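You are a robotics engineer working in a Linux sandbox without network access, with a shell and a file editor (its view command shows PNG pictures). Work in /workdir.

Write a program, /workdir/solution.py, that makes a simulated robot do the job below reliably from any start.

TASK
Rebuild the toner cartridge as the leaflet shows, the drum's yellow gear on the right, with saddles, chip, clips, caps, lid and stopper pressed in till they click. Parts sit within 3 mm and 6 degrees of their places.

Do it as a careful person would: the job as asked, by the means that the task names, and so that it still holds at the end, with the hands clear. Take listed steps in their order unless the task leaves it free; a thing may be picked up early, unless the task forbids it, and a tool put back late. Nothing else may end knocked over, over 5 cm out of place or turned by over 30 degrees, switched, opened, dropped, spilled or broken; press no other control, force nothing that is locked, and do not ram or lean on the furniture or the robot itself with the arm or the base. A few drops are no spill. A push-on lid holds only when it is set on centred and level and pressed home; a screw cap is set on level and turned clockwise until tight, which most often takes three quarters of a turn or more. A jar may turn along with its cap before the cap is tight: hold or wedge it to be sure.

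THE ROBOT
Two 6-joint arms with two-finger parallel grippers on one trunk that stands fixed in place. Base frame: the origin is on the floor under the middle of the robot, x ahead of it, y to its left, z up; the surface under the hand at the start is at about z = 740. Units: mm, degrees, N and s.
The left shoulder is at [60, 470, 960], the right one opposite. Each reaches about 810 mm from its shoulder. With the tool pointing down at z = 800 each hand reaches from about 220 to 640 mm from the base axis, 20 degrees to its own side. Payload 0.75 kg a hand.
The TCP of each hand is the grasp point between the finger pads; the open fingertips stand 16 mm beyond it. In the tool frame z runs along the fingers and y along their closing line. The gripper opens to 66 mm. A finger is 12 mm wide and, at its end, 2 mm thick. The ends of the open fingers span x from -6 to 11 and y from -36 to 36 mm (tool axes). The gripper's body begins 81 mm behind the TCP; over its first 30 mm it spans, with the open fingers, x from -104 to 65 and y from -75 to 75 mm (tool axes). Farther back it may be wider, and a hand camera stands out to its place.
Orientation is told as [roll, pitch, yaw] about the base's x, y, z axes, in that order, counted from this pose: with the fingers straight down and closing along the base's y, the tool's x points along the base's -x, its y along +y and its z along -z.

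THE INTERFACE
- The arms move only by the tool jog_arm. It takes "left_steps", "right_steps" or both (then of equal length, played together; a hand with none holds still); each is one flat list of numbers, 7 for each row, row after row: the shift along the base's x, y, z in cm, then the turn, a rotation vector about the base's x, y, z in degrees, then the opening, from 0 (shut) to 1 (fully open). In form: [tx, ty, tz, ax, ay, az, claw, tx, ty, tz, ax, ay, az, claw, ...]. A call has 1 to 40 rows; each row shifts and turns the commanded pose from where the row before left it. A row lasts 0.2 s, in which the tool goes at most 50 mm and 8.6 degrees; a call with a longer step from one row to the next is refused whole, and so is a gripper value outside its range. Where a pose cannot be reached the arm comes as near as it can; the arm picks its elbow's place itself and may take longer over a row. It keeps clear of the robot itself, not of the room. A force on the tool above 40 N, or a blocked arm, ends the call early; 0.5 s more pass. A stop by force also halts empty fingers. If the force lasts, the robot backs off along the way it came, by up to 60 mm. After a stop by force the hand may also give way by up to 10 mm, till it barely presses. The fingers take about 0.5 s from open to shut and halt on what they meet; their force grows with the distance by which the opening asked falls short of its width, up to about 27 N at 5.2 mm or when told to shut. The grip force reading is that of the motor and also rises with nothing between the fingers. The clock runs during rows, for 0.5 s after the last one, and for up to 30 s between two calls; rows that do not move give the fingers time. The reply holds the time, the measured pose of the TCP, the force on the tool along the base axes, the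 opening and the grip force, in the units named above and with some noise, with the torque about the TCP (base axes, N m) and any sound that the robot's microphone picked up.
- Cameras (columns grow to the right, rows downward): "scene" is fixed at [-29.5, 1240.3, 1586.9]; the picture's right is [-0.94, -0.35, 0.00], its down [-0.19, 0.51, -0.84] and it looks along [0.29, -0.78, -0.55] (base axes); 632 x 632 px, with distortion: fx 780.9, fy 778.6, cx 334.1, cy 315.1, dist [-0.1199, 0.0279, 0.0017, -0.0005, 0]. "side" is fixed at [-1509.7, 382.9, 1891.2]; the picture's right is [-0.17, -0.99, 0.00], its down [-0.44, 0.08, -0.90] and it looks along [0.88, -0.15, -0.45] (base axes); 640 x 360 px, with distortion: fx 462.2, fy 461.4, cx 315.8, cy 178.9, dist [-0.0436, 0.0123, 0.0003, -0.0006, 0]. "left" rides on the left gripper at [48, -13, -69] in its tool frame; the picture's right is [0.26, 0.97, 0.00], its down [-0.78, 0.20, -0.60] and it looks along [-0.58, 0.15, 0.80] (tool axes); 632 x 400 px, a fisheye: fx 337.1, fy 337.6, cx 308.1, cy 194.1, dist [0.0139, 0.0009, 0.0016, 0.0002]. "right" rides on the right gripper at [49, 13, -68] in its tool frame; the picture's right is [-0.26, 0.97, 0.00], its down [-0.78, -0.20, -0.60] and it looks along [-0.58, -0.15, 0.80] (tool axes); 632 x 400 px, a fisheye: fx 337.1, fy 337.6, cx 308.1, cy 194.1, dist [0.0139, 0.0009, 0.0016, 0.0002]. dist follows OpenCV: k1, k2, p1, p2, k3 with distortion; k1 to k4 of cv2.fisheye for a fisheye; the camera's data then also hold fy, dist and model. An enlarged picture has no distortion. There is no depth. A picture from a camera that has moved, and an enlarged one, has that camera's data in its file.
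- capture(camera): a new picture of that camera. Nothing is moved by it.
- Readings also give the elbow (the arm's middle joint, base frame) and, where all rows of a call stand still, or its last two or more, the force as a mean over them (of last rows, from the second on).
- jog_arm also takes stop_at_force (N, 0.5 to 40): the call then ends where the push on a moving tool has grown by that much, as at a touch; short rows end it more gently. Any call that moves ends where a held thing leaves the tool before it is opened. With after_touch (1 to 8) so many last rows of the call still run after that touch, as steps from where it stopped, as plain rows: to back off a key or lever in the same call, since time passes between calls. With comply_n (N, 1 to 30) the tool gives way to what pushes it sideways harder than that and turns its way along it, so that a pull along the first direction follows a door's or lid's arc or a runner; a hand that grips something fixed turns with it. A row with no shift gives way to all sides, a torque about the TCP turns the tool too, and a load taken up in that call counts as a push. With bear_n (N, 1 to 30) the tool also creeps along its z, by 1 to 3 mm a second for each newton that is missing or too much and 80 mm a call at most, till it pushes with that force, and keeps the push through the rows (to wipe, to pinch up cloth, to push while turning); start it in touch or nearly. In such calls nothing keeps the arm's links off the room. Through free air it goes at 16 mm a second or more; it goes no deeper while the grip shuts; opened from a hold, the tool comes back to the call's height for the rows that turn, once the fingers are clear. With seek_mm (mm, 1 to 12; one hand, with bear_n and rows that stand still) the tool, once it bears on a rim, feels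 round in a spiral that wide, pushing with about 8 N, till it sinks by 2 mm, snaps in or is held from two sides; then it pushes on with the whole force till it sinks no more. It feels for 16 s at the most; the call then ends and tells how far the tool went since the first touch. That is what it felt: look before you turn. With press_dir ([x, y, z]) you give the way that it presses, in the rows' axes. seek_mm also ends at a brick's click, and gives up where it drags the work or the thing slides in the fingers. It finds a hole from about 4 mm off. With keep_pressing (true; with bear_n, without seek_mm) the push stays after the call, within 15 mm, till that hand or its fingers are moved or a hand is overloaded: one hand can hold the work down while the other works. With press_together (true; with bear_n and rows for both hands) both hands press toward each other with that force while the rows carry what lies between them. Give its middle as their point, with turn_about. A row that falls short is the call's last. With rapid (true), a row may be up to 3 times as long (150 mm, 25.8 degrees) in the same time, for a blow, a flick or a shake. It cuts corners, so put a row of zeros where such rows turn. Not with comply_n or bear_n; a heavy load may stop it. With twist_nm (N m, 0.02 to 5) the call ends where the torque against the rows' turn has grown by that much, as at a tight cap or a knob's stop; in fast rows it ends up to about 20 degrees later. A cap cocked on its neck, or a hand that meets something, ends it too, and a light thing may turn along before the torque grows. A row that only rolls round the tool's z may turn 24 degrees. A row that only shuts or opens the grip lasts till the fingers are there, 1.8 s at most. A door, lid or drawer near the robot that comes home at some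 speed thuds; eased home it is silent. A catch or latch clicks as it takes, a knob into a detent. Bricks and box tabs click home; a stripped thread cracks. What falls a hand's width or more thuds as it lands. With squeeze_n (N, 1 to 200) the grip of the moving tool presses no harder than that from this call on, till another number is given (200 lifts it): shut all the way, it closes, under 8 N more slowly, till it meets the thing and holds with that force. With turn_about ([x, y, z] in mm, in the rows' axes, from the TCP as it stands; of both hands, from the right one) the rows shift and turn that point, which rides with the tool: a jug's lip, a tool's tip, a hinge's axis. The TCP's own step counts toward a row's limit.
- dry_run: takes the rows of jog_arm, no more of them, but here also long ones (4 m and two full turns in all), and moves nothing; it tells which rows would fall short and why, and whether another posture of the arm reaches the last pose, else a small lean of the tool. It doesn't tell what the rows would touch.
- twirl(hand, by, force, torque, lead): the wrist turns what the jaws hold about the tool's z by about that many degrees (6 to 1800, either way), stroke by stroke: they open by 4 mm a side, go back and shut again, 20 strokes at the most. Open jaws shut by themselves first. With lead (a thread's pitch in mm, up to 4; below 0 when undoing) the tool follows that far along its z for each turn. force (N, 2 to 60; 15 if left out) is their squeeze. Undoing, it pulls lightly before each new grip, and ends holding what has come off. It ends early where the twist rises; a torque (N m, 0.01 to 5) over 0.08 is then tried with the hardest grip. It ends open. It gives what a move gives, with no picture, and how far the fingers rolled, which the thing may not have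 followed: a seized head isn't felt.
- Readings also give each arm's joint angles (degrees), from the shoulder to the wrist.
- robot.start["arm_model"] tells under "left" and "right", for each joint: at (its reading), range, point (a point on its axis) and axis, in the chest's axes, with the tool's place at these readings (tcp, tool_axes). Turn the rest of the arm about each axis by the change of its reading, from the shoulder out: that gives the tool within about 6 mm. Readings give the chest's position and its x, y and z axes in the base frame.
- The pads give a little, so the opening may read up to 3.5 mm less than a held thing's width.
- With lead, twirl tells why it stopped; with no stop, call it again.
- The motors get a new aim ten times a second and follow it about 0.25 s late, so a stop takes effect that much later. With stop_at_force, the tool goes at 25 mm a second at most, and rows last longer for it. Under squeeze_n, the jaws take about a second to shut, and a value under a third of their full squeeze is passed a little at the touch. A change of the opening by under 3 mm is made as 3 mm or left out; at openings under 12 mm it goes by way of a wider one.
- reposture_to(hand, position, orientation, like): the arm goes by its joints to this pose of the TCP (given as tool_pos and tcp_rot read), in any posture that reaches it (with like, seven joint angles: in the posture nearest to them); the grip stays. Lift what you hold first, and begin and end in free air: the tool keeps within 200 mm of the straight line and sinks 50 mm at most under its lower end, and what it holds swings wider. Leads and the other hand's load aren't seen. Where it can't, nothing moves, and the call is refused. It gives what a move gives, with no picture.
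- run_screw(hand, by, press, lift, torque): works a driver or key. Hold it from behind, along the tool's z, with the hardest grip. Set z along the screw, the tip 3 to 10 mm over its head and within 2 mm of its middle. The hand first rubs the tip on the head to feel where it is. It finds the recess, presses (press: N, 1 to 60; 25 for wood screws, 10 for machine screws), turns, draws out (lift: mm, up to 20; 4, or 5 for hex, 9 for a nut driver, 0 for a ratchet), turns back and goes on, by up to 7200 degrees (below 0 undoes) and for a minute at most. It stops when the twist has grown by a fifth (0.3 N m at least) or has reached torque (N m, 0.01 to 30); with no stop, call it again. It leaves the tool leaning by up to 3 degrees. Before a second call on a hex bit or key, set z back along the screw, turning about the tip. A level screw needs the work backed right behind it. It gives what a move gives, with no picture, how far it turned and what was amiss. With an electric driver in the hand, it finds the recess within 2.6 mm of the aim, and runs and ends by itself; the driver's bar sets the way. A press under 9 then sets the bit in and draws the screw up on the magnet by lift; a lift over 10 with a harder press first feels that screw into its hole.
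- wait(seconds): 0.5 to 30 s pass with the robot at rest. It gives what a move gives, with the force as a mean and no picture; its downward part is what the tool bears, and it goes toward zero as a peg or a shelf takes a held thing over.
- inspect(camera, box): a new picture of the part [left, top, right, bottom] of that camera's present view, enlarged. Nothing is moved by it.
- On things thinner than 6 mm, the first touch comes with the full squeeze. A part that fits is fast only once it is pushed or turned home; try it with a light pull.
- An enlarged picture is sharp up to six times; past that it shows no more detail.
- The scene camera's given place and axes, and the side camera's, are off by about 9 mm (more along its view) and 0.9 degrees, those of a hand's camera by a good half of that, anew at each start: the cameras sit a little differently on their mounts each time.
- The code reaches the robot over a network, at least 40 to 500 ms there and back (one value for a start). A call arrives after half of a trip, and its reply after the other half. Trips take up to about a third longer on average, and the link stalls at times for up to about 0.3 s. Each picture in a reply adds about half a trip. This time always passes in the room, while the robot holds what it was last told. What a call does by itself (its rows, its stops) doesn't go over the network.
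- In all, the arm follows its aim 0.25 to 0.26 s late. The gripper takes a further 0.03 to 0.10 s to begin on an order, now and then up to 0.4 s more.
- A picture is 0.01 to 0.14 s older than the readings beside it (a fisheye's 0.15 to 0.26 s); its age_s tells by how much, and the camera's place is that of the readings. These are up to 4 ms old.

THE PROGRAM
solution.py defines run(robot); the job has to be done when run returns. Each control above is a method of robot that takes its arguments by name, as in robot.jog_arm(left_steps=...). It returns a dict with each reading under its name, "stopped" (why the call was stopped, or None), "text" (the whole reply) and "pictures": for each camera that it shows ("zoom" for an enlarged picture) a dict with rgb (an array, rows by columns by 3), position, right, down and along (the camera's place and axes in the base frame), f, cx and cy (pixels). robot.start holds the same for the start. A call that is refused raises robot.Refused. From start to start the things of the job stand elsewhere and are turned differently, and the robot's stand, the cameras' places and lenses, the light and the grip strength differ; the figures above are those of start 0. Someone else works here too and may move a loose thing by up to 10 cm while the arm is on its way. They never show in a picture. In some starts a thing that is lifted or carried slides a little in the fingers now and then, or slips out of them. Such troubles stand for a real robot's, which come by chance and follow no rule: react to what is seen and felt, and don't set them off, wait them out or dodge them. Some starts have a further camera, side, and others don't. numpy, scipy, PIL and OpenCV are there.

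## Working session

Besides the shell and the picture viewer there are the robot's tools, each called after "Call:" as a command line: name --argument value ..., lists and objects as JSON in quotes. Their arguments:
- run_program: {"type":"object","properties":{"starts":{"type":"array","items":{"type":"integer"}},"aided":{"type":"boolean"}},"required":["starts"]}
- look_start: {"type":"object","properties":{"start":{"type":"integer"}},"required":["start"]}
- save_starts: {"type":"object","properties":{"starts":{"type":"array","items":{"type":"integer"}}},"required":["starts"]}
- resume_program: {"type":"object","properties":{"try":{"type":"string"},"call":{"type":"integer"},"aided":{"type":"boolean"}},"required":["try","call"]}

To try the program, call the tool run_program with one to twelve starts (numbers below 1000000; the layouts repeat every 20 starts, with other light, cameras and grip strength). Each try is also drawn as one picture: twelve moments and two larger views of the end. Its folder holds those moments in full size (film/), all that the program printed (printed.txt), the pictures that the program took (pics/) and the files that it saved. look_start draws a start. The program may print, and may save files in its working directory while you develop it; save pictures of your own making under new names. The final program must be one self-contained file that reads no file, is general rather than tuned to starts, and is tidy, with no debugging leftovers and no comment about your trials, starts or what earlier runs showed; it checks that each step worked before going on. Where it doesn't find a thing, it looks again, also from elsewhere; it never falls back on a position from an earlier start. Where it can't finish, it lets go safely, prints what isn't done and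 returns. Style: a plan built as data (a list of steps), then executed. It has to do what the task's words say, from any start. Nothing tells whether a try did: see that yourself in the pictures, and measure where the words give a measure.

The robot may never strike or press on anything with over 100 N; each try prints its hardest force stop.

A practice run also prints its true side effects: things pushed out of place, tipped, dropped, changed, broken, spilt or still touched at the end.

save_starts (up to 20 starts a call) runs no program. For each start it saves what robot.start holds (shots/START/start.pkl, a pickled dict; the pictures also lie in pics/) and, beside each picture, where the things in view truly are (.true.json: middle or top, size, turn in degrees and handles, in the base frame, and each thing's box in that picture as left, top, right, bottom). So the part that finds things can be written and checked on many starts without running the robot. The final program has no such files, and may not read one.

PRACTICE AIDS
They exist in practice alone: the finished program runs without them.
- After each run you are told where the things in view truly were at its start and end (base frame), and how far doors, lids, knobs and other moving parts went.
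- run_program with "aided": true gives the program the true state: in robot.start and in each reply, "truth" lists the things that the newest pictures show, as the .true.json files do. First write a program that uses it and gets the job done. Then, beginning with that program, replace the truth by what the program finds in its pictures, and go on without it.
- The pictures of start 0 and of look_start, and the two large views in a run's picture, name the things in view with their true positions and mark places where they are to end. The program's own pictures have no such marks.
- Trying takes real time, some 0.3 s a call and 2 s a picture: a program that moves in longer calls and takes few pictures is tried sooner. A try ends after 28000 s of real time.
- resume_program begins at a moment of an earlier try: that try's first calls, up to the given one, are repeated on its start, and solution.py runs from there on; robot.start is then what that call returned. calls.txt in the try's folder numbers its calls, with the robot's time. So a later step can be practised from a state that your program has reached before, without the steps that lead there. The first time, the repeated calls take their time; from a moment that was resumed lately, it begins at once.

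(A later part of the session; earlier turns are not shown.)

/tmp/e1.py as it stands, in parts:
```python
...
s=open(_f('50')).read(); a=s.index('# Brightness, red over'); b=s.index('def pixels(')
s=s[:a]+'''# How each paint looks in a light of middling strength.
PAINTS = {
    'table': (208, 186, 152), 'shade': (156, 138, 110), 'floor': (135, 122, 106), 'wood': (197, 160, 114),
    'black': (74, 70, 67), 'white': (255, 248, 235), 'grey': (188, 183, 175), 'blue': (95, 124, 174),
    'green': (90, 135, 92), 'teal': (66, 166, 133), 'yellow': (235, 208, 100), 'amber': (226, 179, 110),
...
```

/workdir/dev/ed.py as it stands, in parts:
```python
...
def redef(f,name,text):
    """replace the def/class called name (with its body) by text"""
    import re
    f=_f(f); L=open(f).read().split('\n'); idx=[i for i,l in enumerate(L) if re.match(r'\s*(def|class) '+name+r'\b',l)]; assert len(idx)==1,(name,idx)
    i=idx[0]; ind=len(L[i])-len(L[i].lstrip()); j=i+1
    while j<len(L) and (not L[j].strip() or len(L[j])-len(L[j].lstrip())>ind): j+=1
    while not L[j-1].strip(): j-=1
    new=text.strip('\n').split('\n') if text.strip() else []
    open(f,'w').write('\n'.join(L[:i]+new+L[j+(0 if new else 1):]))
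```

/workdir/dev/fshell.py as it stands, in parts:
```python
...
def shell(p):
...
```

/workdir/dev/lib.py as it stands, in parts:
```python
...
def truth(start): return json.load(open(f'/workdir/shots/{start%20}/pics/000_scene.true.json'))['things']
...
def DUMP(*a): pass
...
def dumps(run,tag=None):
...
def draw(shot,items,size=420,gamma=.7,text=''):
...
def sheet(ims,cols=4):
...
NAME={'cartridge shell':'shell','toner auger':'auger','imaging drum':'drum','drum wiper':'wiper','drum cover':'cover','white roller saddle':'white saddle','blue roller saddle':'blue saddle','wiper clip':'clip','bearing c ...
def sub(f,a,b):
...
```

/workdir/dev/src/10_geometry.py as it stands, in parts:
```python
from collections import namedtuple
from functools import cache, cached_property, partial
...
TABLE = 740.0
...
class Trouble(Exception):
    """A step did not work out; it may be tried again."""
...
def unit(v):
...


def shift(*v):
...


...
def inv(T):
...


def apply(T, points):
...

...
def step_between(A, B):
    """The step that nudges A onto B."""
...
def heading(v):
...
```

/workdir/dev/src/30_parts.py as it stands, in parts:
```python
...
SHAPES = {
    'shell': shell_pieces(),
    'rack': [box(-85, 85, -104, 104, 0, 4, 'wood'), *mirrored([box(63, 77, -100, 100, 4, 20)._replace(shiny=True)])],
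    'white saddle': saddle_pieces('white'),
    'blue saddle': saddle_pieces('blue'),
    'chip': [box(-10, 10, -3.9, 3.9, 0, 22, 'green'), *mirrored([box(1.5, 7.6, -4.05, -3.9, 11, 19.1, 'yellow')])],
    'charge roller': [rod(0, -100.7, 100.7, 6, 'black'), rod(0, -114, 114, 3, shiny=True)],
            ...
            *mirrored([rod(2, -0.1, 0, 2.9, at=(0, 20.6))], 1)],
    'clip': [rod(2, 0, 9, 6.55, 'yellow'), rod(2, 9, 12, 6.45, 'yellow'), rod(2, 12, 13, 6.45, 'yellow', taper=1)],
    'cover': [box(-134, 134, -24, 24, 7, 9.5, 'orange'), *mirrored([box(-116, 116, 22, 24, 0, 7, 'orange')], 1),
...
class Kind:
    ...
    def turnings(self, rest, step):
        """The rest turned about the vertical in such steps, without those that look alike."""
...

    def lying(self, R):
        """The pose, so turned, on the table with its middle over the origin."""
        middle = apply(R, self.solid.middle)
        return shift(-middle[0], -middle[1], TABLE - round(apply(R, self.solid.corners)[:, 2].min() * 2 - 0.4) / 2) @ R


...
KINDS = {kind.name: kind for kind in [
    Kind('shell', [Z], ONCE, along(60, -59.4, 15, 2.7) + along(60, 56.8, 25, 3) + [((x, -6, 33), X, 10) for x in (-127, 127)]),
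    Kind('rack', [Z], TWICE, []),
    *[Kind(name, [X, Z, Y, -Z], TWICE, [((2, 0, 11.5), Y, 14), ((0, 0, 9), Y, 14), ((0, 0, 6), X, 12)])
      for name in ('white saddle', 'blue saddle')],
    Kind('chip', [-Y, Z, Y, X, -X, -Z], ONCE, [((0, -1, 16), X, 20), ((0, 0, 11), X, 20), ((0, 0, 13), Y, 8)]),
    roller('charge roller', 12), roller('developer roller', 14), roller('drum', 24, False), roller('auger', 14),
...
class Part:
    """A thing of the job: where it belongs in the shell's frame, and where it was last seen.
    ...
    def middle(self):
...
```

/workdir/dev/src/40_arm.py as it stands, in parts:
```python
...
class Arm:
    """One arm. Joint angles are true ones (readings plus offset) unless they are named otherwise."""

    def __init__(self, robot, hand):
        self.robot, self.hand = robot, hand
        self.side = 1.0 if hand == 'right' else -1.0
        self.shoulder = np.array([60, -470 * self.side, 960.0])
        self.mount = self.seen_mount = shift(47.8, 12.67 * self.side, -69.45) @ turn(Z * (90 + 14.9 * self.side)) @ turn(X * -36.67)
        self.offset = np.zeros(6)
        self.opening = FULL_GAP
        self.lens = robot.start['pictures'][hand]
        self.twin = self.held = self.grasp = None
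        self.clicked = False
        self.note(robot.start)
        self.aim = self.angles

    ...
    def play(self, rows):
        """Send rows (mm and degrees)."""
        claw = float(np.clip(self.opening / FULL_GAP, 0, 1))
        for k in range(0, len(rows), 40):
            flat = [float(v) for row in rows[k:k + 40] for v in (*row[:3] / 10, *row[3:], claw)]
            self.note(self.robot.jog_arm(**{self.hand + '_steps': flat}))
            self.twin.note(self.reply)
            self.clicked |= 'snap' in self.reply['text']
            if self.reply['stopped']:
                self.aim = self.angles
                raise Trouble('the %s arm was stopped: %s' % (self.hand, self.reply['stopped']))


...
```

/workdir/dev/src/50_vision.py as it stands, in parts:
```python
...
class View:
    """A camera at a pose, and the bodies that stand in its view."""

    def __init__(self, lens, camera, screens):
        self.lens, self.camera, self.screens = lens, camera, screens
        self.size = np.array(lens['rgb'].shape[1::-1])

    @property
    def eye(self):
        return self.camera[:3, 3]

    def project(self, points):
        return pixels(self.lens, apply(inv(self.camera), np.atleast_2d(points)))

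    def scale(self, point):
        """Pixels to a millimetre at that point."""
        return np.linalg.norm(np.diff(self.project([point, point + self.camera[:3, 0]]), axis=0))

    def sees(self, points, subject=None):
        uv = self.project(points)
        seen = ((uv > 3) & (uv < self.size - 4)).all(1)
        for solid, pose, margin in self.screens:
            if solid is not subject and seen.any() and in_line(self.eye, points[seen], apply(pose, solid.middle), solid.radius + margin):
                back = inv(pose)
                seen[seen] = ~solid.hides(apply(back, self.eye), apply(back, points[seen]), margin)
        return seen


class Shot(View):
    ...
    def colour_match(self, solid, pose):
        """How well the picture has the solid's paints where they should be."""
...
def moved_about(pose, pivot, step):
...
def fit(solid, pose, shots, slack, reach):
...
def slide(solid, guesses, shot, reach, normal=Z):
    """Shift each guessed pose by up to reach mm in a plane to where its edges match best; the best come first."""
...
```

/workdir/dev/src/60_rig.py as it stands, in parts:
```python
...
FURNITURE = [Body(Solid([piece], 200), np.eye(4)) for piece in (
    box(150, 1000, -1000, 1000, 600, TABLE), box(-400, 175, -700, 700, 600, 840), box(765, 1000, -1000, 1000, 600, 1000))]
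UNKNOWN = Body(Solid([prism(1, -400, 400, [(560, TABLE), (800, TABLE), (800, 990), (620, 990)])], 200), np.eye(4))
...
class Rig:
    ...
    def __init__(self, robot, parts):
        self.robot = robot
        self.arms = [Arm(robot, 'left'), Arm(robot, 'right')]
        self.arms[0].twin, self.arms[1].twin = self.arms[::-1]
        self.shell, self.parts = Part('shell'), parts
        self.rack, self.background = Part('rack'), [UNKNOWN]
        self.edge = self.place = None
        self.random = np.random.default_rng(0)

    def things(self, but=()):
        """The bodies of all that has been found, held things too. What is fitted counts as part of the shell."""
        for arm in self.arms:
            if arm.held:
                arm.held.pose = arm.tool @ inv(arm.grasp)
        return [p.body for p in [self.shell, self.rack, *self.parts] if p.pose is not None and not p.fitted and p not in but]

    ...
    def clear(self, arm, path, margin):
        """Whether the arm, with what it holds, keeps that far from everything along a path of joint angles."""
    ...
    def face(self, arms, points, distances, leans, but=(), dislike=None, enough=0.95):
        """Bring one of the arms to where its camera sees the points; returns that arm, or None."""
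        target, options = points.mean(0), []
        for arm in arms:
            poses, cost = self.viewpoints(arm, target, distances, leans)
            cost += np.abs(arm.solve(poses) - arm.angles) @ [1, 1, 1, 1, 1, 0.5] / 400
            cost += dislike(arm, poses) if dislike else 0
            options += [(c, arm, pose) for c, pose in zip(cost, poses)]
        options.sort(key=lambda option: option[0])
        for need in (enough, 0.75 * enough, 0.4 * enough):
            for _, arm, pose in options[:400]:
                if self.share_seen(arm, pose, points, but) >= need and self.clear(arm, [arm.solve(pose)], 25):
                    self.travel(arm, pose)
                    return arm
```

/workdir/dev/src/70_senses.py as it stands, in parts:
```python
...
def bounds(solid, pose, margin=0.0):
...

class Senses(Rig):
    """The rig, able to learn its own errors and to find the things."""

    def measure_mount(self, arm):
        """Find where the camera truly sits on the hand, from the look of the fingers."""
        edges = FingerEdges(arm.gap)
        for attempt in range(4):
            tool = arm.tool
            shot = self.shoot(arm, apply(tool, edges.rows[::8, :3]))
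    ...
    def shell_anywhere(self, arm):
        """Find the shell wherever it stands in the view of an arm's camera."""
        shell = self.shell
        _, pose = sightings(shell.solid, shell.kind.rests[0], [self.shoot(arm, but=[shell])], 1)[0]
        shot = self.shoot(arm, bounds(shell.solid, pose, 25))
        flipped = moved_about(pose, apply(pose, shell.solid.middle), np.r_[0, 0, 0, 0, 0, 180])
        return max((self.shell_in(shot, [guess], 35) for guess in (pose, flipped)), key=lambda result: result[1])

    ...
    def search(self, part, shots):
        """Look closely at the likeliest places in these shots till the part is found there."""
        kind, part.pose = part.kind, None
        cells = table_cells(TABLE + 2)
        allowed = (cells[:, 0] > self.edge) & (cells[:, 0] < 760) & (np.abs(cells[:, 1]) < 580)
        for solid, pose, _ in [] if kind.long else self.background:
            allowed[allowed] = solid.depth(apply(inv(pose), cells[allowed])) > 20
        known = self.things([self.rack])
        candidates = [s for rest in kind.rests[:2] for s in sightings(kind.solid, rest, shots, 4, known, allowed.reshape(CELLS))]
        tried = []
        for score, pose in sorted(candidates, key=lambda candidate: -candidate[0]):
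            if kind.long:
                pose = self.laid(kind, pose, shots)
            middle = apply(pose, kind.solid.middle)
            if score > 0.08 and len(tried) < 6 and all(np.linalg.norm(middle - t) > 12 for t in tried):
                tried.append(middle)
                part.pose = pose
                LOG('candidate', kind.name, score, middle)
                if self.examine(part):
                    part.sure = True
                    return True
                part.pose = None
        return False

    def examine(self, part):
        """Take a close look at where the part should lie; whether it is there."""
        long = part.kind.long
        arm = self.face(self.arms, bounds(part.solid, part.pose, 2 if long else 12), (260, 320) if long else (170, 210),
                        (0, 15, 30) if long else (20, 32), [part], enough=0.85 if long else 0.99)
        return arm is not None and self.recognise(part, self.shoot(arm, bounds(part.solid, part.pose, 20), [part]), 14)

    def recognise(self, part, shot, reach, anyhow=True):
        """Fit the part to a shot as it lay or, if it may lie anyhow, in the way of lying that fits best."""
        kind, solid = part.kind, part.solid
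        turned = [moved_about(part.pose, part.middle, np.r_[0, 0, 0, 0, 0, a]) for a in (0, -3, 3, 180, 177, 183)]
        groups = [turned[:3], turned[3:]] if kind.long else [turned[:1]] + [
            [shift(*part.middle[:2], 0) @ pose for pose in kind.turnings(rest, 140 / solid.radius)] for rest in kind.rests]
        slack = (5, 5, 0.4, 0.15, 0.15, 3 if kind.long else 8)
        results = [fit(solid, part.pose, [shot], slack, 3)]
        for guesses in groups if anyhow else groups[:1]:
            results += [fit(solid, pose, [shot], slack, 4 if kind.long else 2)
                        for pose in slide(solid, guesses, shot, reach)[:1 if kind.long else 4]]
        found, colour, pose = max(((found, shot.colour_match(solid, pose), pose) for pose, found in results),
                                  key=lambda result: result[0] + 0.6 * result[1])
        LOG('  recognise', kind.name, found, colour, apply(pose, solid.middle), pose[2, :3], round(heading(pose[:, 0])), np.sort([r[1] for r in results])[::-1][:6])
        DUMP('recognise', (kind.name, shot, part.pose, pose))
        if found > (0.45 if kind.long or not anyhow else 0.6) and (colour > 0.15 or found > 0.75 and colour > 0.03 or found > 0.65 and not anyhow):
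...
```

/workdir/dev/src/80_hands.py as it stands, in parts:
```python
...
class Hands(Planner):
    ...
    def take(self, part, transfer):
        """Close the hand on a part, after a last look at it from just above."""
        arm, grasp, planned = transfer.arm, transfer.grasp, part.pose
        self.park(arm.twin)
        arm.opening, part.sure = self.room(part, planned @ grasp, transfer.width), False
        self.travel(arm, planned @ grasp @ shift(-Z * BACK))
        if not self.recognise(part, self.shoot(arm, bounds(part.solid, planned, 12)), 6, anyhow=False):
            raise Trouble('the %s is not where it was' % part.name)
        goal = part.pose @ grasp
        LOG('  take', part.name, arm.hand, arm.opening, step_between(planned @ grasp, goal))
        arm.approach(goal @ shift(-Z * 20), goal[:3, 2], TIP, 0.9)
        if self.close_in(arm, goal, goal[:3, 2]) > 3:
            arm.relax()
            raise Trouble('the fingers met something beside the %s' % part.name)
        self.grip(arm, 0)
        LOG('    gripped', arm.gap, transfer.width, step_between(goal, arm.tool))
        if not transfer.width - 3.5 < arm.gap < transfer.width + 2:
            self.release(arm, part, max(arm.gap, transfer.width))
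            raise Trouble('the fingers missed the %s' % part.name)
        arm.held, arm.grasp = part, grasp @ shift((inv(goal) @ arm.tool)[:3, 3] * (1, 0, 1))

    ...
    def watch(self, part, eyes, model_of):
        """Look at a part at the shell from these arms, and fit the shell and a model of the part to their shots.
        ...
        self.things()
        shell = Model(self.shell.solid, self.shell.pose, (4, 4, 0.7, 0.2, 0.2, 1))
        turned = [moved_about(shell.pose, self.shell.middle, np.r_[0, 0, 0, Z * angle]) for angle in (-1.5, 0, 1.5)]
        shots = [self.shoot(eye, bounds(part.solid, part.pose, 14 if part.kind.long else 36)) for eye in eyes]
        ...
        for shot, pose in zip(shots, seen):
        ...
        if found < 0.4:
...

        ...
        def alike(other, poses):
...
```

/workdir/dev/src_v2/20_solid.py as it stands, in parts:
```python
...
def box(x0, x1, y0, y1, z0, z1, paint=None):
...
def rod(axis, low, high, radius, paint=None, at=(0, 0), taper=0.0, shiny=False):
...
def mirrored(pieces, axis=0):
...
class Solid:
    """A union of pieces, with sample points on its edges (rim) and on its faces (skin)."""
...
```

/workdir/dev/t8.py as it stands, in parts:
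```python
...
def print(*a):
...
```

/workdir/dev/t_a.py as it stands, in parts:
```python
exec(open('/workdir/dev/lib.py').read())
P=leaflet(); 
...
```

```bash
cd /workdir; export OMP_NUM_THREADS=1 OPENBLAS_NUM_THREADS=1; rm -rf dev/src_v2; cp -r dev/src dev/src_v2; python3 - <<'E'
exec(open('/workdir/dev/ed.py').read())
# parts
sub('30',"*mirrored([box(1.5, 7.6, -4.05, -3.9, 11, 19.1, 'yellow')])]","*mirrored([box(1.5, 7.6, -4.05, -3.9, 11, 19.1)])]")
sub('30',"""rod(2, 12, 13, 6.45, 'yellow', taper=1)],""","""rod(2, 12, 13, 6.45, 'yellow', taper=1),
             rod(2, -0.1, 0, 2.8)],""")
sub('30',"""ONCE, [((0, -1, 16), X, 20), ((0, 0, 11), X, 20), ((0, 0, 13), Y, 8)]),""","""ONCE,
         [((0, y, z), X, 20) for z in (16, 6) for y in (-1, 1)] + [((0, 0, 11), X, 20), ((0, 0, 13), Y, 8)]),""")
sub('30','''    def lying(self, R):''','''    def alike(self, a, b):
        """Whether two poses are turned the same way, as far as it matters."""
        return np.trace((inv(a) @ b @ self.same)[:, :3, :3], axis1=1, axis2=2).max() > 2.8

    def lying(self, R):''')
# arm
sub('40','''    def __init__(self, robot, hand):
        self.robot, self.hand = robot, hand''','''    def __init__(self, robot, hand, sounds):
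        self.robot, self.hand, self.sounds = robot, hand, sounds''')
sub('40',"        self.clicked = False\n","")
sub('40',"            self.clicked |= 'snap' in self.reply['text']\n","            self.sounds += re.findall(r'\\b(?:snap|pop)\\b', self.reply['text'])\n")
sub('10',"from collections","import re\nfrom collections")
sub('60',"""        self.robot = robot
        self.arms = [Arm(robot, 'left'), Arm(robot, 'right')]""","""        self.robot, self.sounds = robot, []
        self.arms = [Arm(robot, hand, self.sounds) for hand in ('left', 'right')]""")
sub('60',"box(-400, 175, -700, 700, 600, 840)","box(-400, 184, -700, 700, 600, 852)")
sub('60',"options[:400]","options[:1000]")
sub('60','''    def things(self''','''    @property
    def latched(self):
        """Whether a part was heard to click home, and not to come out since."""
        return self.sounds[-1:] == ['snap']

    def things(self''')
# senses
redef('70','examine','''
    def examine(self, part):
        """Look closely at where the part should lie, and from other sides while it is in doubt how; whether it is there."""
        long, sides = part.kind.long, []

        def side(arm, poses):
            return unit((poses @ arm.mount)[..., :2, 3] - part.middle[:2])

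        def sameness(arm, poses):
            return sum(3 * (side(arm, poses) @ other) ** 2 for other in sides)

        for _ in range(2):
            arm = self.face(self.arms, bounds(part.solid, part.pose, 2 if long else 12), (260, 320) if long else (170, 210),
                            (0, 15, 30) if long else (20, 32), [part], sameness, 0.85 if long else 0.99)
            lead = arm and self.recognise(part, self.shoot(arm, bounds(part.solid, part.pose, 20), [part]))
            if lead is None:
                break
            sides.append(side(arm, arm.tool))
            if lead > 0.06:
                break
        return bool(sides)
''')
redef('70','recognise','''
    def recognise(self, part, shot):
        """Fit the part to a shot in the way of lying that fits best. Returns its lead over any other, or None."""
        kind, solid = part.kind, part.solid
        if kind.long:
            ways = [(0, [spun(part.pose, part.middle, half + angle) for angle in (0, -3, 3)]) for half in (0, 180)]
        else:
            spot = shift(*part.middle[:2], apply(part.pose, solid.corners)[:, 2].min() - TABLE)
            ways = [(0.1 * (k < 2), spot @ kind.turnings(rest, 140 / solid.radius)) for k, rest in enumerate(kind.rests)]
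        results = [(score + likely, score, shift(Z * apply(guesses[0] - pose, solid.middle)[2]) @ pose)
                   for likely, guesses in ways for score, pose in matches(kind, guesses, shot, 14, 1 if kind.long else 4)]
        rank, score, pose = max(results, key=lambda result: result[0], default=(0, 0, part.pose))
        lead = rank - max((other for other, _, rival in results if not kind.alike(pose, rival)), default=0)
        LOG('  recognise', kind.name, score, lead, apply(pose, solid.middle), pose[2, :3], round(heading(pose[:, 0])))
        DUMP('recognise', (kind.name, shot, part.pose, pose))
        if score > (0.72 if kind.long else 0.82):
            part.pose = pose
            return lead

    def last_look(self, part, arm):
        """Fit the part, lying as it did, to a shot from the hand that is about to take it."""
        shot = self.shoot(arm, bounds(part.solid, part.pose, 14))
        step = 2 if part.kind.long else 7
        guesses = [spun(part.pose, part.middle, angle) for angle in (0, -step, step)]
        score, pose = max(matches(part.kind, guesses, shot, 9, 3, part.pose), key=lambda result: result[0])
        LOG('  last look', part.name, score, step_between(part.pose, pose))
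        DUMP('recognise', (part.name, shot, part.pose, pose))
        if score < 0.65:
            raise Trouble('the %s is not where it was' % part.name)
        part.pose = pose
''')
sub('70','''class Senses(Rig):''','''def spun(pose, pivot, angle):
    return moved_about(pose, pivot, np.r_[0, 0, 0, 0, 0, angle])


def matches(kind, guesses, shot, reach, most, *known):
    """Fits of a thing that lies on something, from the best guesses and any known poses, scored by edges and colours."""
    slack = (5, 5, 1.5, 0.3, 0.3, 3 if kind.long else 8)
    fits = [fit(kind.solid, pose, [shot], slack, 4 if kind.long else 2)
            for pose in [*known, *slide(kind.solid, guesses, shot, reach)[:most]]]
    LOG('      matches', np.array([(found, shot.colour_match(kind.solid, pose)) for pose, found in fits]).ravel())
    return [(found + 0.4 * shot.colour_match(kind.solid, pose), pose) for pose, found in fits]


class Senses(Rig):''')
sub('70',"flipped = moved_about(pose, apply(pose, shell.solid.middle), np.r_[0, 0, 0, 0, 0, 180])","flipped = spun(pose, apply(pose, shell.solid.middle), 180)")
sub('80',"turned = [moved_about(shell.pose, self.shell.middle, np.r_[0, 0, 0, Z * angle]) for angle in (-1.5, 0, 1.5)]","turned = [spun(shell.pose, self.shell.middle, angle) for angle in (-1.5, 0, 1.5)]")
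sub('80','''        if not self.recognise(part, self.shoot(arm, bounds(part.solid, planned, 12)), 6, anyhow=False):
            raise Trouble('the %s is not where it was' % part.name)
''','''        self.last_look(part, arm)
''')
E
cat > /tmp/c.py <<'E'
exec(open('/workdir/dev/lib.py').read())
import builtins
L=[]
def LOG(*a): L.append(a)
class R(Senses):
    def __init__(s): pass
    def shoot(s,*a): return s.shot
r=R()
for run in sys.argv[1:]:
    st=int(run.split('start')[1]); T=truth(st)
    lines=[l for l in open(f'/workdir/runs/{run}/log.txt') if ' recognise ' in l or ' candidate ' in l]
    kinds={}; prev=''
    for l in lines:
        if ' recognise ' in l: kinds[int(l[1:l.index(']')])]=(' candidate ' in prev, l.split('recognise')[1][:32])
        prev=l
    for t,c,(n,shot,a,b) in dumps(run,'recognise'):
        p=Part(n); p.pose=a; L.clear(); r.shot=shot; anyhow,old=kinds[c]
        try: res=r.recognise(p,shot) if anyhow else r.last_look(p,None)
        except Trouble: res='TROUBLE'
        d=min(np.linalg.norm(np.array(x['centre'][:2])-p.middle[:2]) for x in T if NAME.get(x['name'],x['name'])==n)
        m=np.concatenate([x[1] for x in L[:-1]]).reshape(-1,2); m=m[(m@(1,.4)).argmax()] if len(m) else 0
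        print(run[-2:],c,'A' if anyhow else 'L',n,'d%.0f'%d,m,'%.2f'%L[-1][2],np.round(L[-1][3],2),L[-1][5] if anyhow else '',res if res in(None,'TROUBLE') and (anyhow or res) else '','| old',re.findall(r'[01]\.\d+',old)[:2],flush=True)
E
(python3 /tmp/c.py 036_start41 > /tmp/o1.txt 2>&1 &  python3 /tmp/c.py 036_start40 036_start42 036_start43 > /tmp/o2.txt 2>&1; wait); cat /tmp/o1.txt /tmp/o2.txt | sed 's/  */ /g' | cut -c1-130
```

```text
41 115 A cover d7 [0.95 1. ] 1.35 1.35 [-0. 0. 1.] | old ['0.94', '0.96']
41 117 A wiper d6 [0.81 0.65] 1.07 0.43 [-0. -0. 1.] | old ['0.62', '0.46']
41 119 A lid d6 [0.84 0.88] 1.19 0.33 [-0. 0. 1.] | old ['0.84', '0.83']
41 121 A auger d6 [0.65 0.69] 0.92 0.92 [0. 0. 1.] | old ['0.72', '0.74']
41 123 A drum d4 [0.79 0.86] 1.13 0.22 [ 0. -0. 1.] | old ['0.76', '0.89']
41 125 A developer roller d4 [0.88 0.86] 1.22 1.22 [0. 0. 1.] | old ['0.87', '0.88']
41 127 A charge roller d3 [0.91 0.95] 1.29 1.29 [ 0. -0. 1.] | old ['0.91', '0.83']
41 129 A chip d3 [0.9 0.68] 1.17 0.09 [ 0. -1. -0.] | old ['0.81', '0.75']
41 131 A white saddle d64 [0.86 0.97] 1.25 0.46 [ 1. -0. 0.] | old ['0.86', '0.98']
41 133 A blue saddle d4 [0.99 0.97] 1.38 0.34 [ 1. -0. -0.] | old ['0.99', '0.98']
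41 135 A stopper d5 [0.88 1. ] 1.28 0.58 [-0. 0. 1.] | old ['0.88', '1.0']
41 137 A cap d6 [0.63 0.5 ] 0.84 0.35 [ 1. -0. 0.] | old ['0.6', '0.52']
41 139 A cap d4 [0.88 0.71] 1.16 0.21 [ 1. -0. -0.] | old ['0.87', '0.91']
41 141 A cap d5 [0.69 0.5 ] 0.89 0.2 [ 1. -0. 0.] | old ['0.68', '0.51']
41 143 A clip d4 [0.86 0.8 ] 1.18 0.29 [-0. -0. 1.] | old ['0.83', '0.76']
41 146 A clip d5 [0.87 0.81] 1.19 0.27 [-0. -0. 1.] | old ['0.88', '0.81']
41 154 L chip d3 [0.81 0.9 ] 1.17 [-0.33 1.05 -0.31 0.03 -0.08 0.03] | old ['0.82', '0.46']
41 174 L stopper d6 [0.91 1. ] 1.31 [ 0.5 -0.31 0.71 0.03 0.05 1.34] | old ['0.91', '1.0']
41 191 L cap d5 [0.75 0.86] 1.10 [-0.33 -0.2 -1.03 0.03 0.02 -0.38] | old ['0.71', '0.95']
41 211 L clip d4 [0.73 0.98] 1.12 [-0.31 0.86 -0.03 0.01 0.05 2.06] | old ['0.85', '0.99']
41 231 L shell d5 [0.77 1. ] 1.16 [-0.34 0.24 0.57 0.09 0.18 -0.18] | old ['0.71', '1.0']
41 247 L chip d92 [0.69 1. ] 1.09 [ 0.1 -0.19 -0.56 0.03 -0.04 -1.58] | old ['0.71', '0.96']
41 284 L white saddle d64 [0.91 0.22] 1.00 [ 0.35 0.53 0.27 -0.06 0.03 0.44] | old ['0.92', '0.97']
41 303 L white saddle d91 [0.84 0.01] 0.84 [-0.09 4.98 3.44 0.06 -0. 0.29] | old ['0.45', '0.0']
41 321 A white saddle d92 [0.78 0.64] 1.04 0.36 [ 1. -0. 0.] | old ['0.78', '0.98']
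41 326 L white saddle d91 [0.76 0.32] 0.89 [-0.02 3.08 1.2 0.05 -0.05 0.59] | old ['0.64', '0.49']
41 379 L blue saddle d3 [0.95 1. ] 1.35 [-1.67 2.38 0.41 -0.02 -0.05 -0.13] | old ['0.94', '1.0']
41 397 L blue saddle d206 [0.89 0.84] 1.22 [-1.21 1.01 0.75 0.08 -0.07 0.55] | old ['0.85', '0.98']
41 423 L charge roller d2 [0.96 0.99] 1.35 [ 0.65 -1.26 -0.91 0.01 -0. -0.02] | old ['0.96', '0.88']
41 460 L charge roller d305 [0.81 1. ] 1.21 [ 0.25 2.65 -0.89 0.04 0. 0.3 ] | old ['0.78', '1.0']
41 496 L charge roller d308 [0.93 1. ] 1.33 [-0.11 -0.13 -0.15 0. -0. 0.04] | old ['0.93', '0.97']
41 538 L charge roller d308 [0.79 1. ] 1.19 [-0.54 -0.38 0.24 -0.01 -0. -0.14] | old ['0.8', '1.0']
41 573 L developer roller d5 [0.73 0.86] 1.08 [ 0.07 0.89 -0.09 0.03 0.01 -0.01] | old ['0.8', '0.92']
41 609 L developer roller d329 [0.93 0.89] 1.28 [ 0.69 0.15 -0.79 -0.01 -0. 0. ] | old ['0.88', '0.97']
41 648 L drum d6 [0.79 0.86] 1.13 [-0.83 2.3 1.38 0.02 0.01 0.25] | old ['0.74', '0.91']
41 683 L auger d3 [0.69 0.68] 0.96 [-0.83 -0.03 0.63 -0.03 -0.01 0.2 ] | old ['0.74', '0.87']
41 717 L lid d7 [0.82 0.97] 1.20 [ 0.93 -0.98 -0.05 0.17 0.18 -0.11] | old ['0.8', '0.99']
41 754 L wiper d7 [0.86 0.45] 1.04 [ 0.64 0.15 -1.42 0.02 0.07 0.01] | old ['0.75', '0.63']
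41 790 L stopper d101 [0.91 1. ] 1.31 [ 0.35 -0.13 0.44 0.02 0.02 1.4 ] | old ['0.9', '1.0']
41 824 L cap d3 [0.82 0.43] 0.99 [-0.93 1.15 0.52 -0.06 -0.14 -0.35] | old ['0.76', '0.52']
41 849 A cap d4 [0.76 0.74] 1.05 0.37 [ 1. -0. 0.] | old ['0.77', '0.94']
41 851 L cap d4 [0.84 0.58] 1.07 [ 0.19 0.22 -0.02 0.05 0.09 0.08] | old ['0.84', '0.95']
41 867 L cap d101 [0.84 0.81] 1.16 [ 0.08 0.37 -0.53 -0.07 0.03 -0.11] | old ['0.82', '0.97']
41 883 L cap d99 [0.92 0.5 ] 1.12 [-0.39 -1.22 0.81 -0.03 -0.01 -0.36] | old ['0.92', '0.5']
41 916 L cap d51 [0.55 0.78] 0.86 [ 1.05 -0.67 -1.9 -0.02 0.04 -1.54] | old ['0.43', '0.84']
41 939 A cap d53 [0.67 0.59] 0.91 0.13 [ 0. -0. 1.] | old ['0.66', '0.77']
41 941 L cap d53 [0.52 0.58] 0.75 [ 0.1 0.13 -0.19 -0.05 0.05 -1.71] | old ['0.54', '0.97']
41 974 L clip d4 [0.77 0.87] 1.12 [ 0.15 2.28 -0.12 0.03 0.05 -6.85] | old ['0.89', '0.37']
41 996 L clip d171 [0.6 0.4] 0.76 [ 1.08 -1.2 0.29 0.04 0.04 -0.33] | old ['0.62', '0.4']
41 1105 A clip d100 [0.45 0.73] 0.75 0.06 [-0. -0. 1.] None | old ['0.45', '0.67']
41 1185 A clip d100 [0.45 0.74] 0.75 0.04 [ 1. -0. 0.] None | old ['0.44', '0.7']
41 1232 A clip d102 [0.45 0.71] 0.74 0.04 [1. 0. 0.] None | old ['0.44', '0.67']
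41 1276 A clip d102 [0.42 0.72] 0.71 0.01 [-0. -0. 1.] None | old ['0.42', '0.67']
41 1320 A clip d102 [0.42 0.75] 0.71 0.06 [ 1. 0. -0.] None | old ['0.44', '0.66']
41 1367 A clip d104 [0.45 0.7 ] 0.73 0.04 [1. 0. 0.] None | old ['0.42', '0.67']
41 1411 A clip d100 [0.45 0.7 ] 0.73 0.01 [1. 0. 0.] None | old ['0.43', '0.69']
40 122 A cover d304 [0.38 0.4 ] 0.54 0.54 [-0. -0. 1.] None | old ['0.39', '0.41']
40 125 A cover d344 [0.27 0.06] 0.29 0.29 [-0. -0. 1.] None | old ['0.22', '0.3']
40 127 A cover d262 [0.26 0.31] 0.38 0.38 [-0. -0. 1.] None | old ['0.25', '0.31']
40 130 A cover d220 [0.19 0.25] 0.29 0.29 [-0. 0. 1.] None | old ['0.18', '0.27']
40 132 A wiper d2 [0.83 0.38] 0.98 0.58 [0. 0. 1.] | old ['0.81', '0.6']
40 134 A lid d1 [0.83 0.84] 1.16 0.33 [-0. -0. 1.] | old ['0.84', '0.74']
40 136 A auger d377 [0.26 0. ] 0.26 0.26 [-0. 0. 1.] None | old ['0.35', '0.01']
40 138 A auger d1 [0.76 0.57] 0.99 0.99 [ 0. -0. 1.] | old ['0.76', '0.51']
40 140 A drum d1 [0.86 0.82] 1.18 0.23 [0. 0. 1.] | old ['0.84', '0.92']
40 142 A developer roller d1 [0.85 0.8 ] 1.17 1.17 [-0. 0. 1.] | old ['0.79', '0.62']
40 144 A charge roller d2 [0.88 0.98] 1.27 1.27 [0. 0. 1.] | old ['0.86', '0.92']
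40 146 A chip d3 [0.9 0.4] 1.06 0.17 [-0. -1. -0.] | old ['0.76', '0.61']
40 148 A white saddle d194 [0.39 0. ] 0.34 0.06 [ 1. -0. -0.] None | old ['0.38', '0.0']
40 150 A white saddle d179 [0.22 0. ] 0.20 0.03 [ 1. -0. 0.] None | old ['0.24', '0.06']
40 152 A white saddle d143 [0.41 0. ] 0.41 0.04 [ 0. -0. -1.] None | old ['0.41', '0.0']
40 154 A white saddle d39 [0.17 0. ] 0.16 0.01 [0. 0. 1.] None | old ['0.17', '0.0']
40 156 A blue saddle d3 [0.99 0.97] 1.38 0.48 [1. 0. 0.] | old ['0.98', '0.96']
40 158 A stopper d1 [0.93 1. ] 1.33 0.5 [0. 0. 1.] | old ['0.93', '0.99']
40 160 A cap d2 [0.9 0.69] 1.18 0.54 [ 1. -0. 0.] | old ['0.87', '0.95']
40 162 A cap d2 [0.83 0.53] 1.05 0.28 [1. 0. 0.] | old ['0.84', '0.95']
40 164 A clip d2 [0.92 0.78] 1.23 0.27 [ 0. -0. 1.] | old ['0.95', '0.65']
40 166 A clip d2 [0.93 0.85] 1.27 0.3 [0. 0. 1.] | old ['0.93', '0.86']
40 209 A white saddle d290 [0.11 0. ] 0.06 0.01 [0. 0. 1.] None | old ['0.07', '0.0']
40 211 A white saddle d400 [0.03 0. ] 0.03 0.0 [ 1. -0. 0.] None | old ['0.03', '0.0']
40 213 A white saddle d350 [0.05 0. ] 0.03 0.0 [ 1. -0. 0.] None | old ['0.04', '0.0']
40 215 A white saddle d389 [0.04 0. ] 0.03 0.0 [ 1. 0. -0.] None | old ['0.05', '0.0']
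40 268 A white saddle d130 [0.13 0. ] 0.13 0.05 [0. 0. 1.] None | old ['0.13', '0.0']
40 270 A white saddle d74 [0.04 0. ] 0.04 0.01 [ 1. -0. -0.] None | old ['0.04', '0.0']
40 272 A white saddle d80 [0.11 0. ] 0.09 0.01 [ 1. 0. -0.] None | old ['0.11', '0.0']
40 274 A white saddle d584 [0.45 0. ] 0.45 0.02 [ 0. 1. -0.] None | old ['0.47', '0.0']
40 314 A white saddle d2 [0.86 0.39] 1.02 0.19 [1. 0. 0.] | old ['0.86', '0.1']
40 316 A white saddle d462 [0.14 0. ] 0.14 0.03 [-0. 0. 1.] None | old ['0.14', '0.0']
40 318 A white saddle d385 [0.02 0. ] 0.02 0.0 [1. 0. 0.] None | old ['0.03', '0.0']
40 320 A white saddle d429 [0.05 0. ] 0.04 0.0 [1. 0. 0.] None | old ['0.05', '0.0']
40 368 A white saddle d3 [0.84 0.13] 0.89 0.18 [1. 0. 0.] | old ['0.84', '0.33']
40 415 A cover d330 [0.31 0.37] 0.46 0.46 [ 0. -0. 1.] None | old ['0.33', '0.37']
40 417 A cover d212 [0.43 0.29] 0.54 0.54 [ 0. -0. 1.] None | old ['0.43', '0.26']
40 419 A cover d271 [0.21 0.35] 0.35 0.35 [-0. -0. 1.] None | old ['0.22', '0.34']
40 421 A cover d422 [0.27 0.35] 0.41 0.41 [-0. -0. 1.] None | old ['0.27', '0.36']
40 468 A cover d325 [0.31 0.45] 0.49 0.49 [0. 0. 1.] None | old ['0.3', '0.43']
40 470 A cover d288 [0.22 0.36] 0.37 0.37 [-0. 0. 1.] None | old ['0.29', '0.36']
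40 472 A cover d236 [0.17 0.23] 0.26 0.26 [0. 0. 1.] None | old ['0.17', '0.25']
40 474 A cover d362 [0.29 0.4 ] 0.45 0.45 [ 0. -0. 1.] None | old ['0.3', '0.4']
40 520 A cover d293 [0.24 0.39] 0.40 0.4 [-0. -0. 1.] None | old ['0.25', '0.4']
40 522 A cover d229 [0.19 0.25] 0.29 0.29 [-0. -0. 1.] None | old ['0.19', '0.25']
40 524 A cover d326 [0.24 0.4 ] 0.40 0.4 [ 0. -0. 1.] None | old ['0.25', '0.4']
40 526 A cover d193 [0.2 0.24] 0.30 0.3 [ 0. -0. 1.] None | old ['0.17', '0.25']
40 575 A cover d321 [0.26 0.4 ] 0.42 0.42 [-0. -0. 1.] None | old ['0.26', '0.4']
40 577 A cover d359 [0.37 0.42] 0.54 0.54 [0. 0. 1.] None | old ['0.37', '0.4']
40 579 A cover d287 [0.29 0.32] 0.42 0.42 [-0. -0. 1.] None | old ['0.28', '0.35']
40 581 A cover d412 [0.26 0.13] 0.31 0.31 [-0. -0. 1.] None | old ['0.18', '0.29']
40 624 A cover d324 [0.3 0.46] 0.48 0.48 [0. 0. 1.] None | old ['0.3', '0.46']
40 626 A cover d371 [0.26 0.05] 0.28 0.28 [-0. 0. 1.] None | old ['0.15', '0.21']
40 628 A cover d281 [0.21 0.4 ] 0.37 0.37 [0. 0. 1.] None | old ['0.21', '0.39']
40 630 A cover d227 [0.17 0.25] 0.27 0.27 [-0. 0. 1.] None | old ['0.17', '0.25']
42 110 A cover d10 [0.94 0.98] 1.33 1.33 [-0. 0. 1.] | old ['0.94', '0.99']
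42 112 A wiper d9 [0.54 0.3 ] 0.66 0.15 [ 0. -0. 1.] None | old ['0.54', '0.29']
42 114 A lid d10 [0.85 0.85] 1.19 0.36 [0. 0. 1.] | old ['0.85', '0.75']
42 116 A auger d406 [0.34 0.01] 0.35 0.35 [ 0. -0. 1.] None | old ['0.36', '0.74']
42 118 A auger d8 [0.67 0.37] 0.82 0.82 [0. 0. 1.] | old ['0.73', '0.49']
42 120 A drum d7 [0.65 0.86] 0.99 0.24 [0. 0. 1.] | old ['0.44', '0.88']
42 122 A drum d34 [0.42 0.21] 0.50 0.05 [0. 0. 1.] None | old ['0.4', '0.23']
42 124 A drum d55 [0.31 0.21] 0.40 0.09 [0. 0. 1.] None | old ['0.29', '0.23']
42 126 A drum d131 [0.35 0. ] 0.35 0.09 [ 0. -0. 1.] None | old ['0.34', '0.0']
42 128 A developer roller d7 [0.71 0.84] 1.05 1.05 [0. 0. 1.] | old ['0.66', '0.82']
42 130 A charge roller d5 [0.98 0.91] 1.34 1.34 [0. 0. 1.] | old ['0.97', '0.79']
42 132 A chip d8 [0.67 0.87] 1.01 0.25 [ 0. -1. 0.] | old ['0.74', '0.69']
42 134 A white saddle d7 [0.9 0.36] 1.04 0.51 [1. 0. 0.] | old ['0.86', '0.82']
42 136 A blue saddle d8 [0.96 0.98] 1.35 0.37 [0. 0. 1.] | old ['0.96', '0.98']
42 138 A stopper d10 [0.94 1. ] 1.33 0.59 [-0. -0. 1.] | old ['0.92', '1.0']
42 140 A cap d8 [0.78 0.66] 1.05 0.23 [1. 0. 0.] | old ['0.71', '0.95']
42 142 A cap d7 [0.73 0.74] 1.03 0.27 [1. 0. 0.] | old ['0.72', '0.94']
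42 144 A clip d7 [0.92 0.82] 1.24 0.29 [-0. 0. 1.] | old ['0.9', '0.46']
42 146 A clip d8 [0.94 0.97] 1.33 0.28 [-0. 0. 1.] | old ['0.92', '0.8']
42 187 A drum d7 [0.62 0.86] 0.97 0.23 [0. 0. 1.] | old ['0.53', '0.89']
43 112 A cover d3 [0.95 1. ] 1.35 1.35 [-0. 0. 1.] | old ['0.94', '0.97']
43 114 A wiper d3 [0.55 0.47] 0.74 0.22 [ 0. -0. 1.] | old ['0.55', '0.31']
43 116 A lid d3 [0.85 0.88] 1.20 0.35 [0. 0. 1.] | old ['0.86', '0.85']
43 118 A auger d3 [0.78 0.5 ] 0.98 0.98 [-0. -0. 1.] | old ['0.77', '0.77']
43 120 A drum d4 [0.84 0.81] 1.16 0.23 [ 0. -0. 1.] | old ['0.83', '0.87']
43 122 A developer roller d3 [0.83 0.86] 1.18 1.18 [-0. 0. 1.] | old ['0.83', '0.89']
43 124 A charge roller d3 [0.89 0.98] 1.29 1.29 [ 0. -0. 1.] | old ['0.89', '0.92']
43 126 A chip d5 [0.93 1. ] 1.33 0.11 [-0. -0. 1.] | old ['0.9', '1.0']
43 128 A white saddle d4 [0.93 0.46] 1.11 0.53 [1. 0. 0.] | old ['0.93', '0.46']
43 130 A blue saddle d3 [0.96 0.95] 1.34 0.38 [-0. 0. 1.] | old ['0.96', '0.95']
43 132 A stopper d3 [0.86 1. ] 1.26 0.49 [-0. -0. 1.] | old ['0.84', '1.0']
43 134 A cap d4 [0.76 0.64] 1.01 0.28 [1. 0. 0.] | old ['0.75', '0.95']
43 136 A cap d3 [0.77 0.48] 0.96 0.33 [1. 0. 0.] | old ['0.75', '0.91']
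43 138 A clip d3 [0.89 0.99] 1.28 0.3 [-0. 0. 1.] | old ['0.87', '0.99']
43 140 A clip d3 [0.94 0.99] 1.33 0.35 [-0. 0. 1.] | old ['0.93', '0.99']
```

```bash
cd /workdir; export OMP_NUM_THREADS=1 OPENBLAS_NUM_THREADS=1; cat > /tmp/c2.py <<'E'
exec(open('/workdir/dev/lib.py').read())
class R(Senses):
    def __init__(s): pass
r=R(); ims=[]
for run,cs in (('036_start42',(112,)),('036_start43',(114,)),('036_start41',(1105,941))):
    for t,c,(n,shot,a,b) in dumps(run,'recognise'):
        if c in cs: ims+=[draw(shot,[],700),draw(shot,[(KINDS[n].solid,b)],700)]; print(c,apply(b,KINDS[n].solid.middle))
sheet(ims[:6],2)
E
python3 /tmp/c2.py
```

```text
112 [ 336.04 -382.08  745.96]
114 [ 402.95 -419.31  745.96]
941 [ 341.2  -196.78  750.1 ]
1105 [346.    79.22 746.44]
```

View /workdir/dev/m.png

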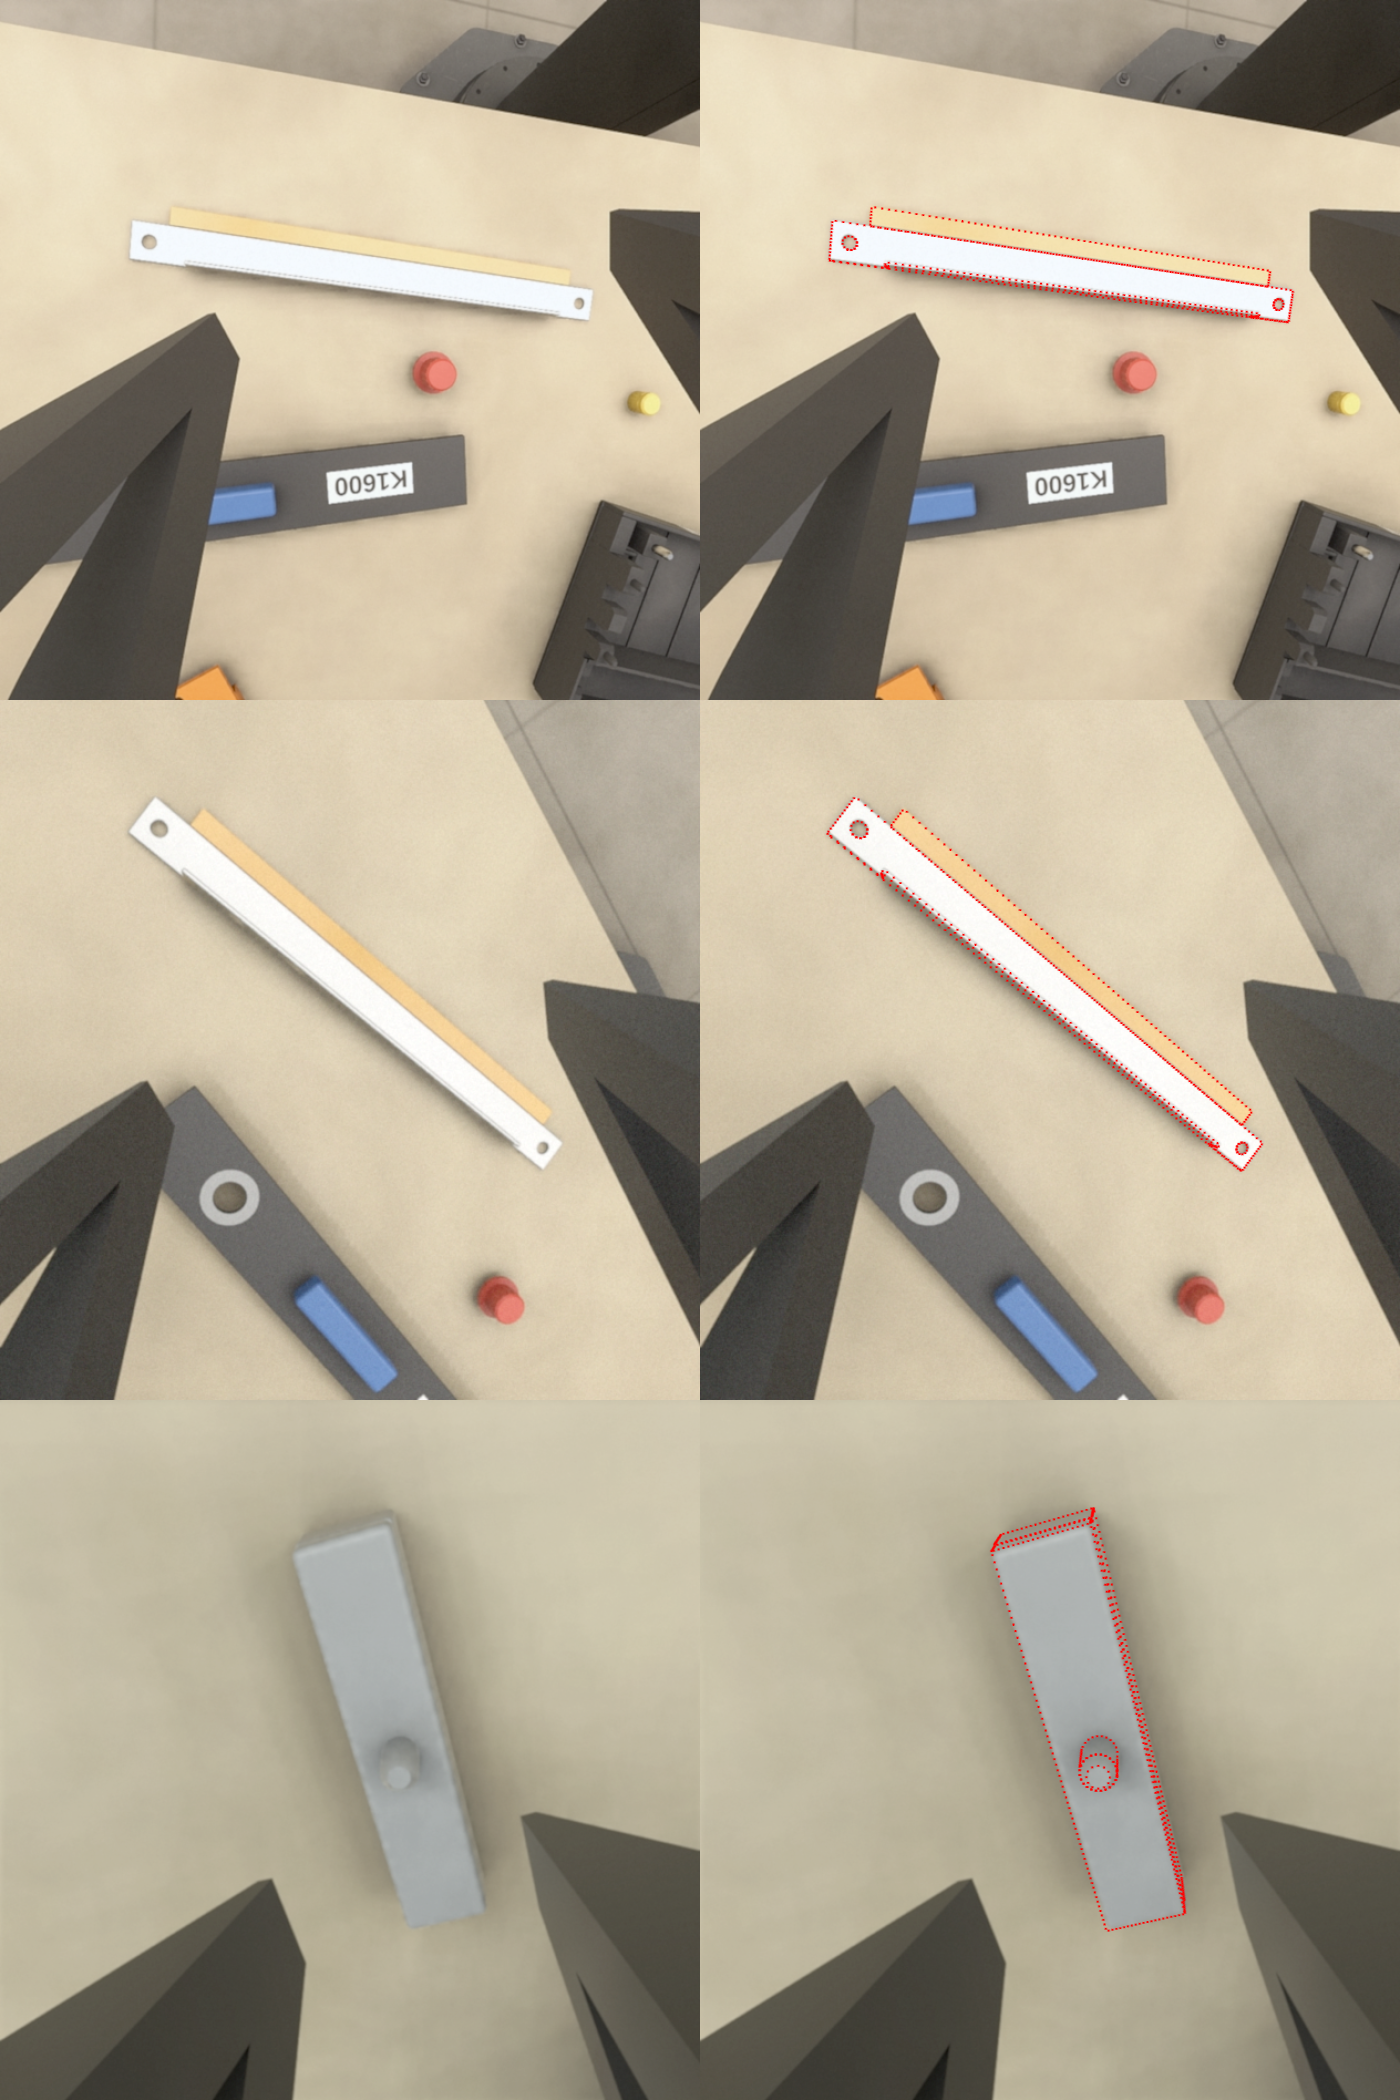

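```bash
cd /workdir; export OMP_NUM_THREADS=1 OPENBLAS_NUM_THREADS=1; cat > /tmp/c2.py <<'E'
exec(open('/workdir/dev/lib.py').read())
D=[o for run in ('036_start40','036_start41','036_start42','036_start43','033_start16','034_start16') for t,c,o in dumps(run,'recognise') if o[0]=='cap']
print(len(D))
base=SHAPES['cap']
for name,(w0,l0,w,l,h) in dict(old=(6,26,5.9,25.9,11.8),a=(6,26,5.7,25.7,11.6),b=(6,26,5.6,25.6,11.7),c=(5.9,25.9,5.7,25.7,11.7),d=(5.8,25.8,5.6,25.6,11.6)).items():
    S=Solid([box(-w0,w0,-l0,l0,0,7.8,'grey'),box(-w,w,-l,l,7.8,h,'grey')]+base[2:],0.6)
    R=[]
    for n,shot,a,b in D:
        shot.screens=[s for s in shot.screens if s.solid is not KINDS['cap'].solid]
        p,f=fit(S,b,[shot],(5,5,3,.3,.3,8),2); R.append((f,(apply(p,S.middle)-apply(b,S.middle))[2],abs(b[2,2])))
    R=np.array(R); up=R[:,2]>.5
    print(name,R[up,:2].mean(0),R[up,1].std().round(2),R[~up,:2].mean(0),R[~up,1].std().round(2))
E
python3 /tmp/c2.py
```

```text
21
old [ 0.55 -1.13] 1.0 [ 0.79 -0.7 ] 0.69
a [0.6  0.05] 0.5 [ 0.75 -0.  ] 0.57
b [0.63 0.49] 0.8 [0.76 0.13] 0.6
c [0.56 0.09] 0.8 [0.78 0.08] 0.54
d [0.56 0.88] 0.81 [0.77 0.64] 0.51
```

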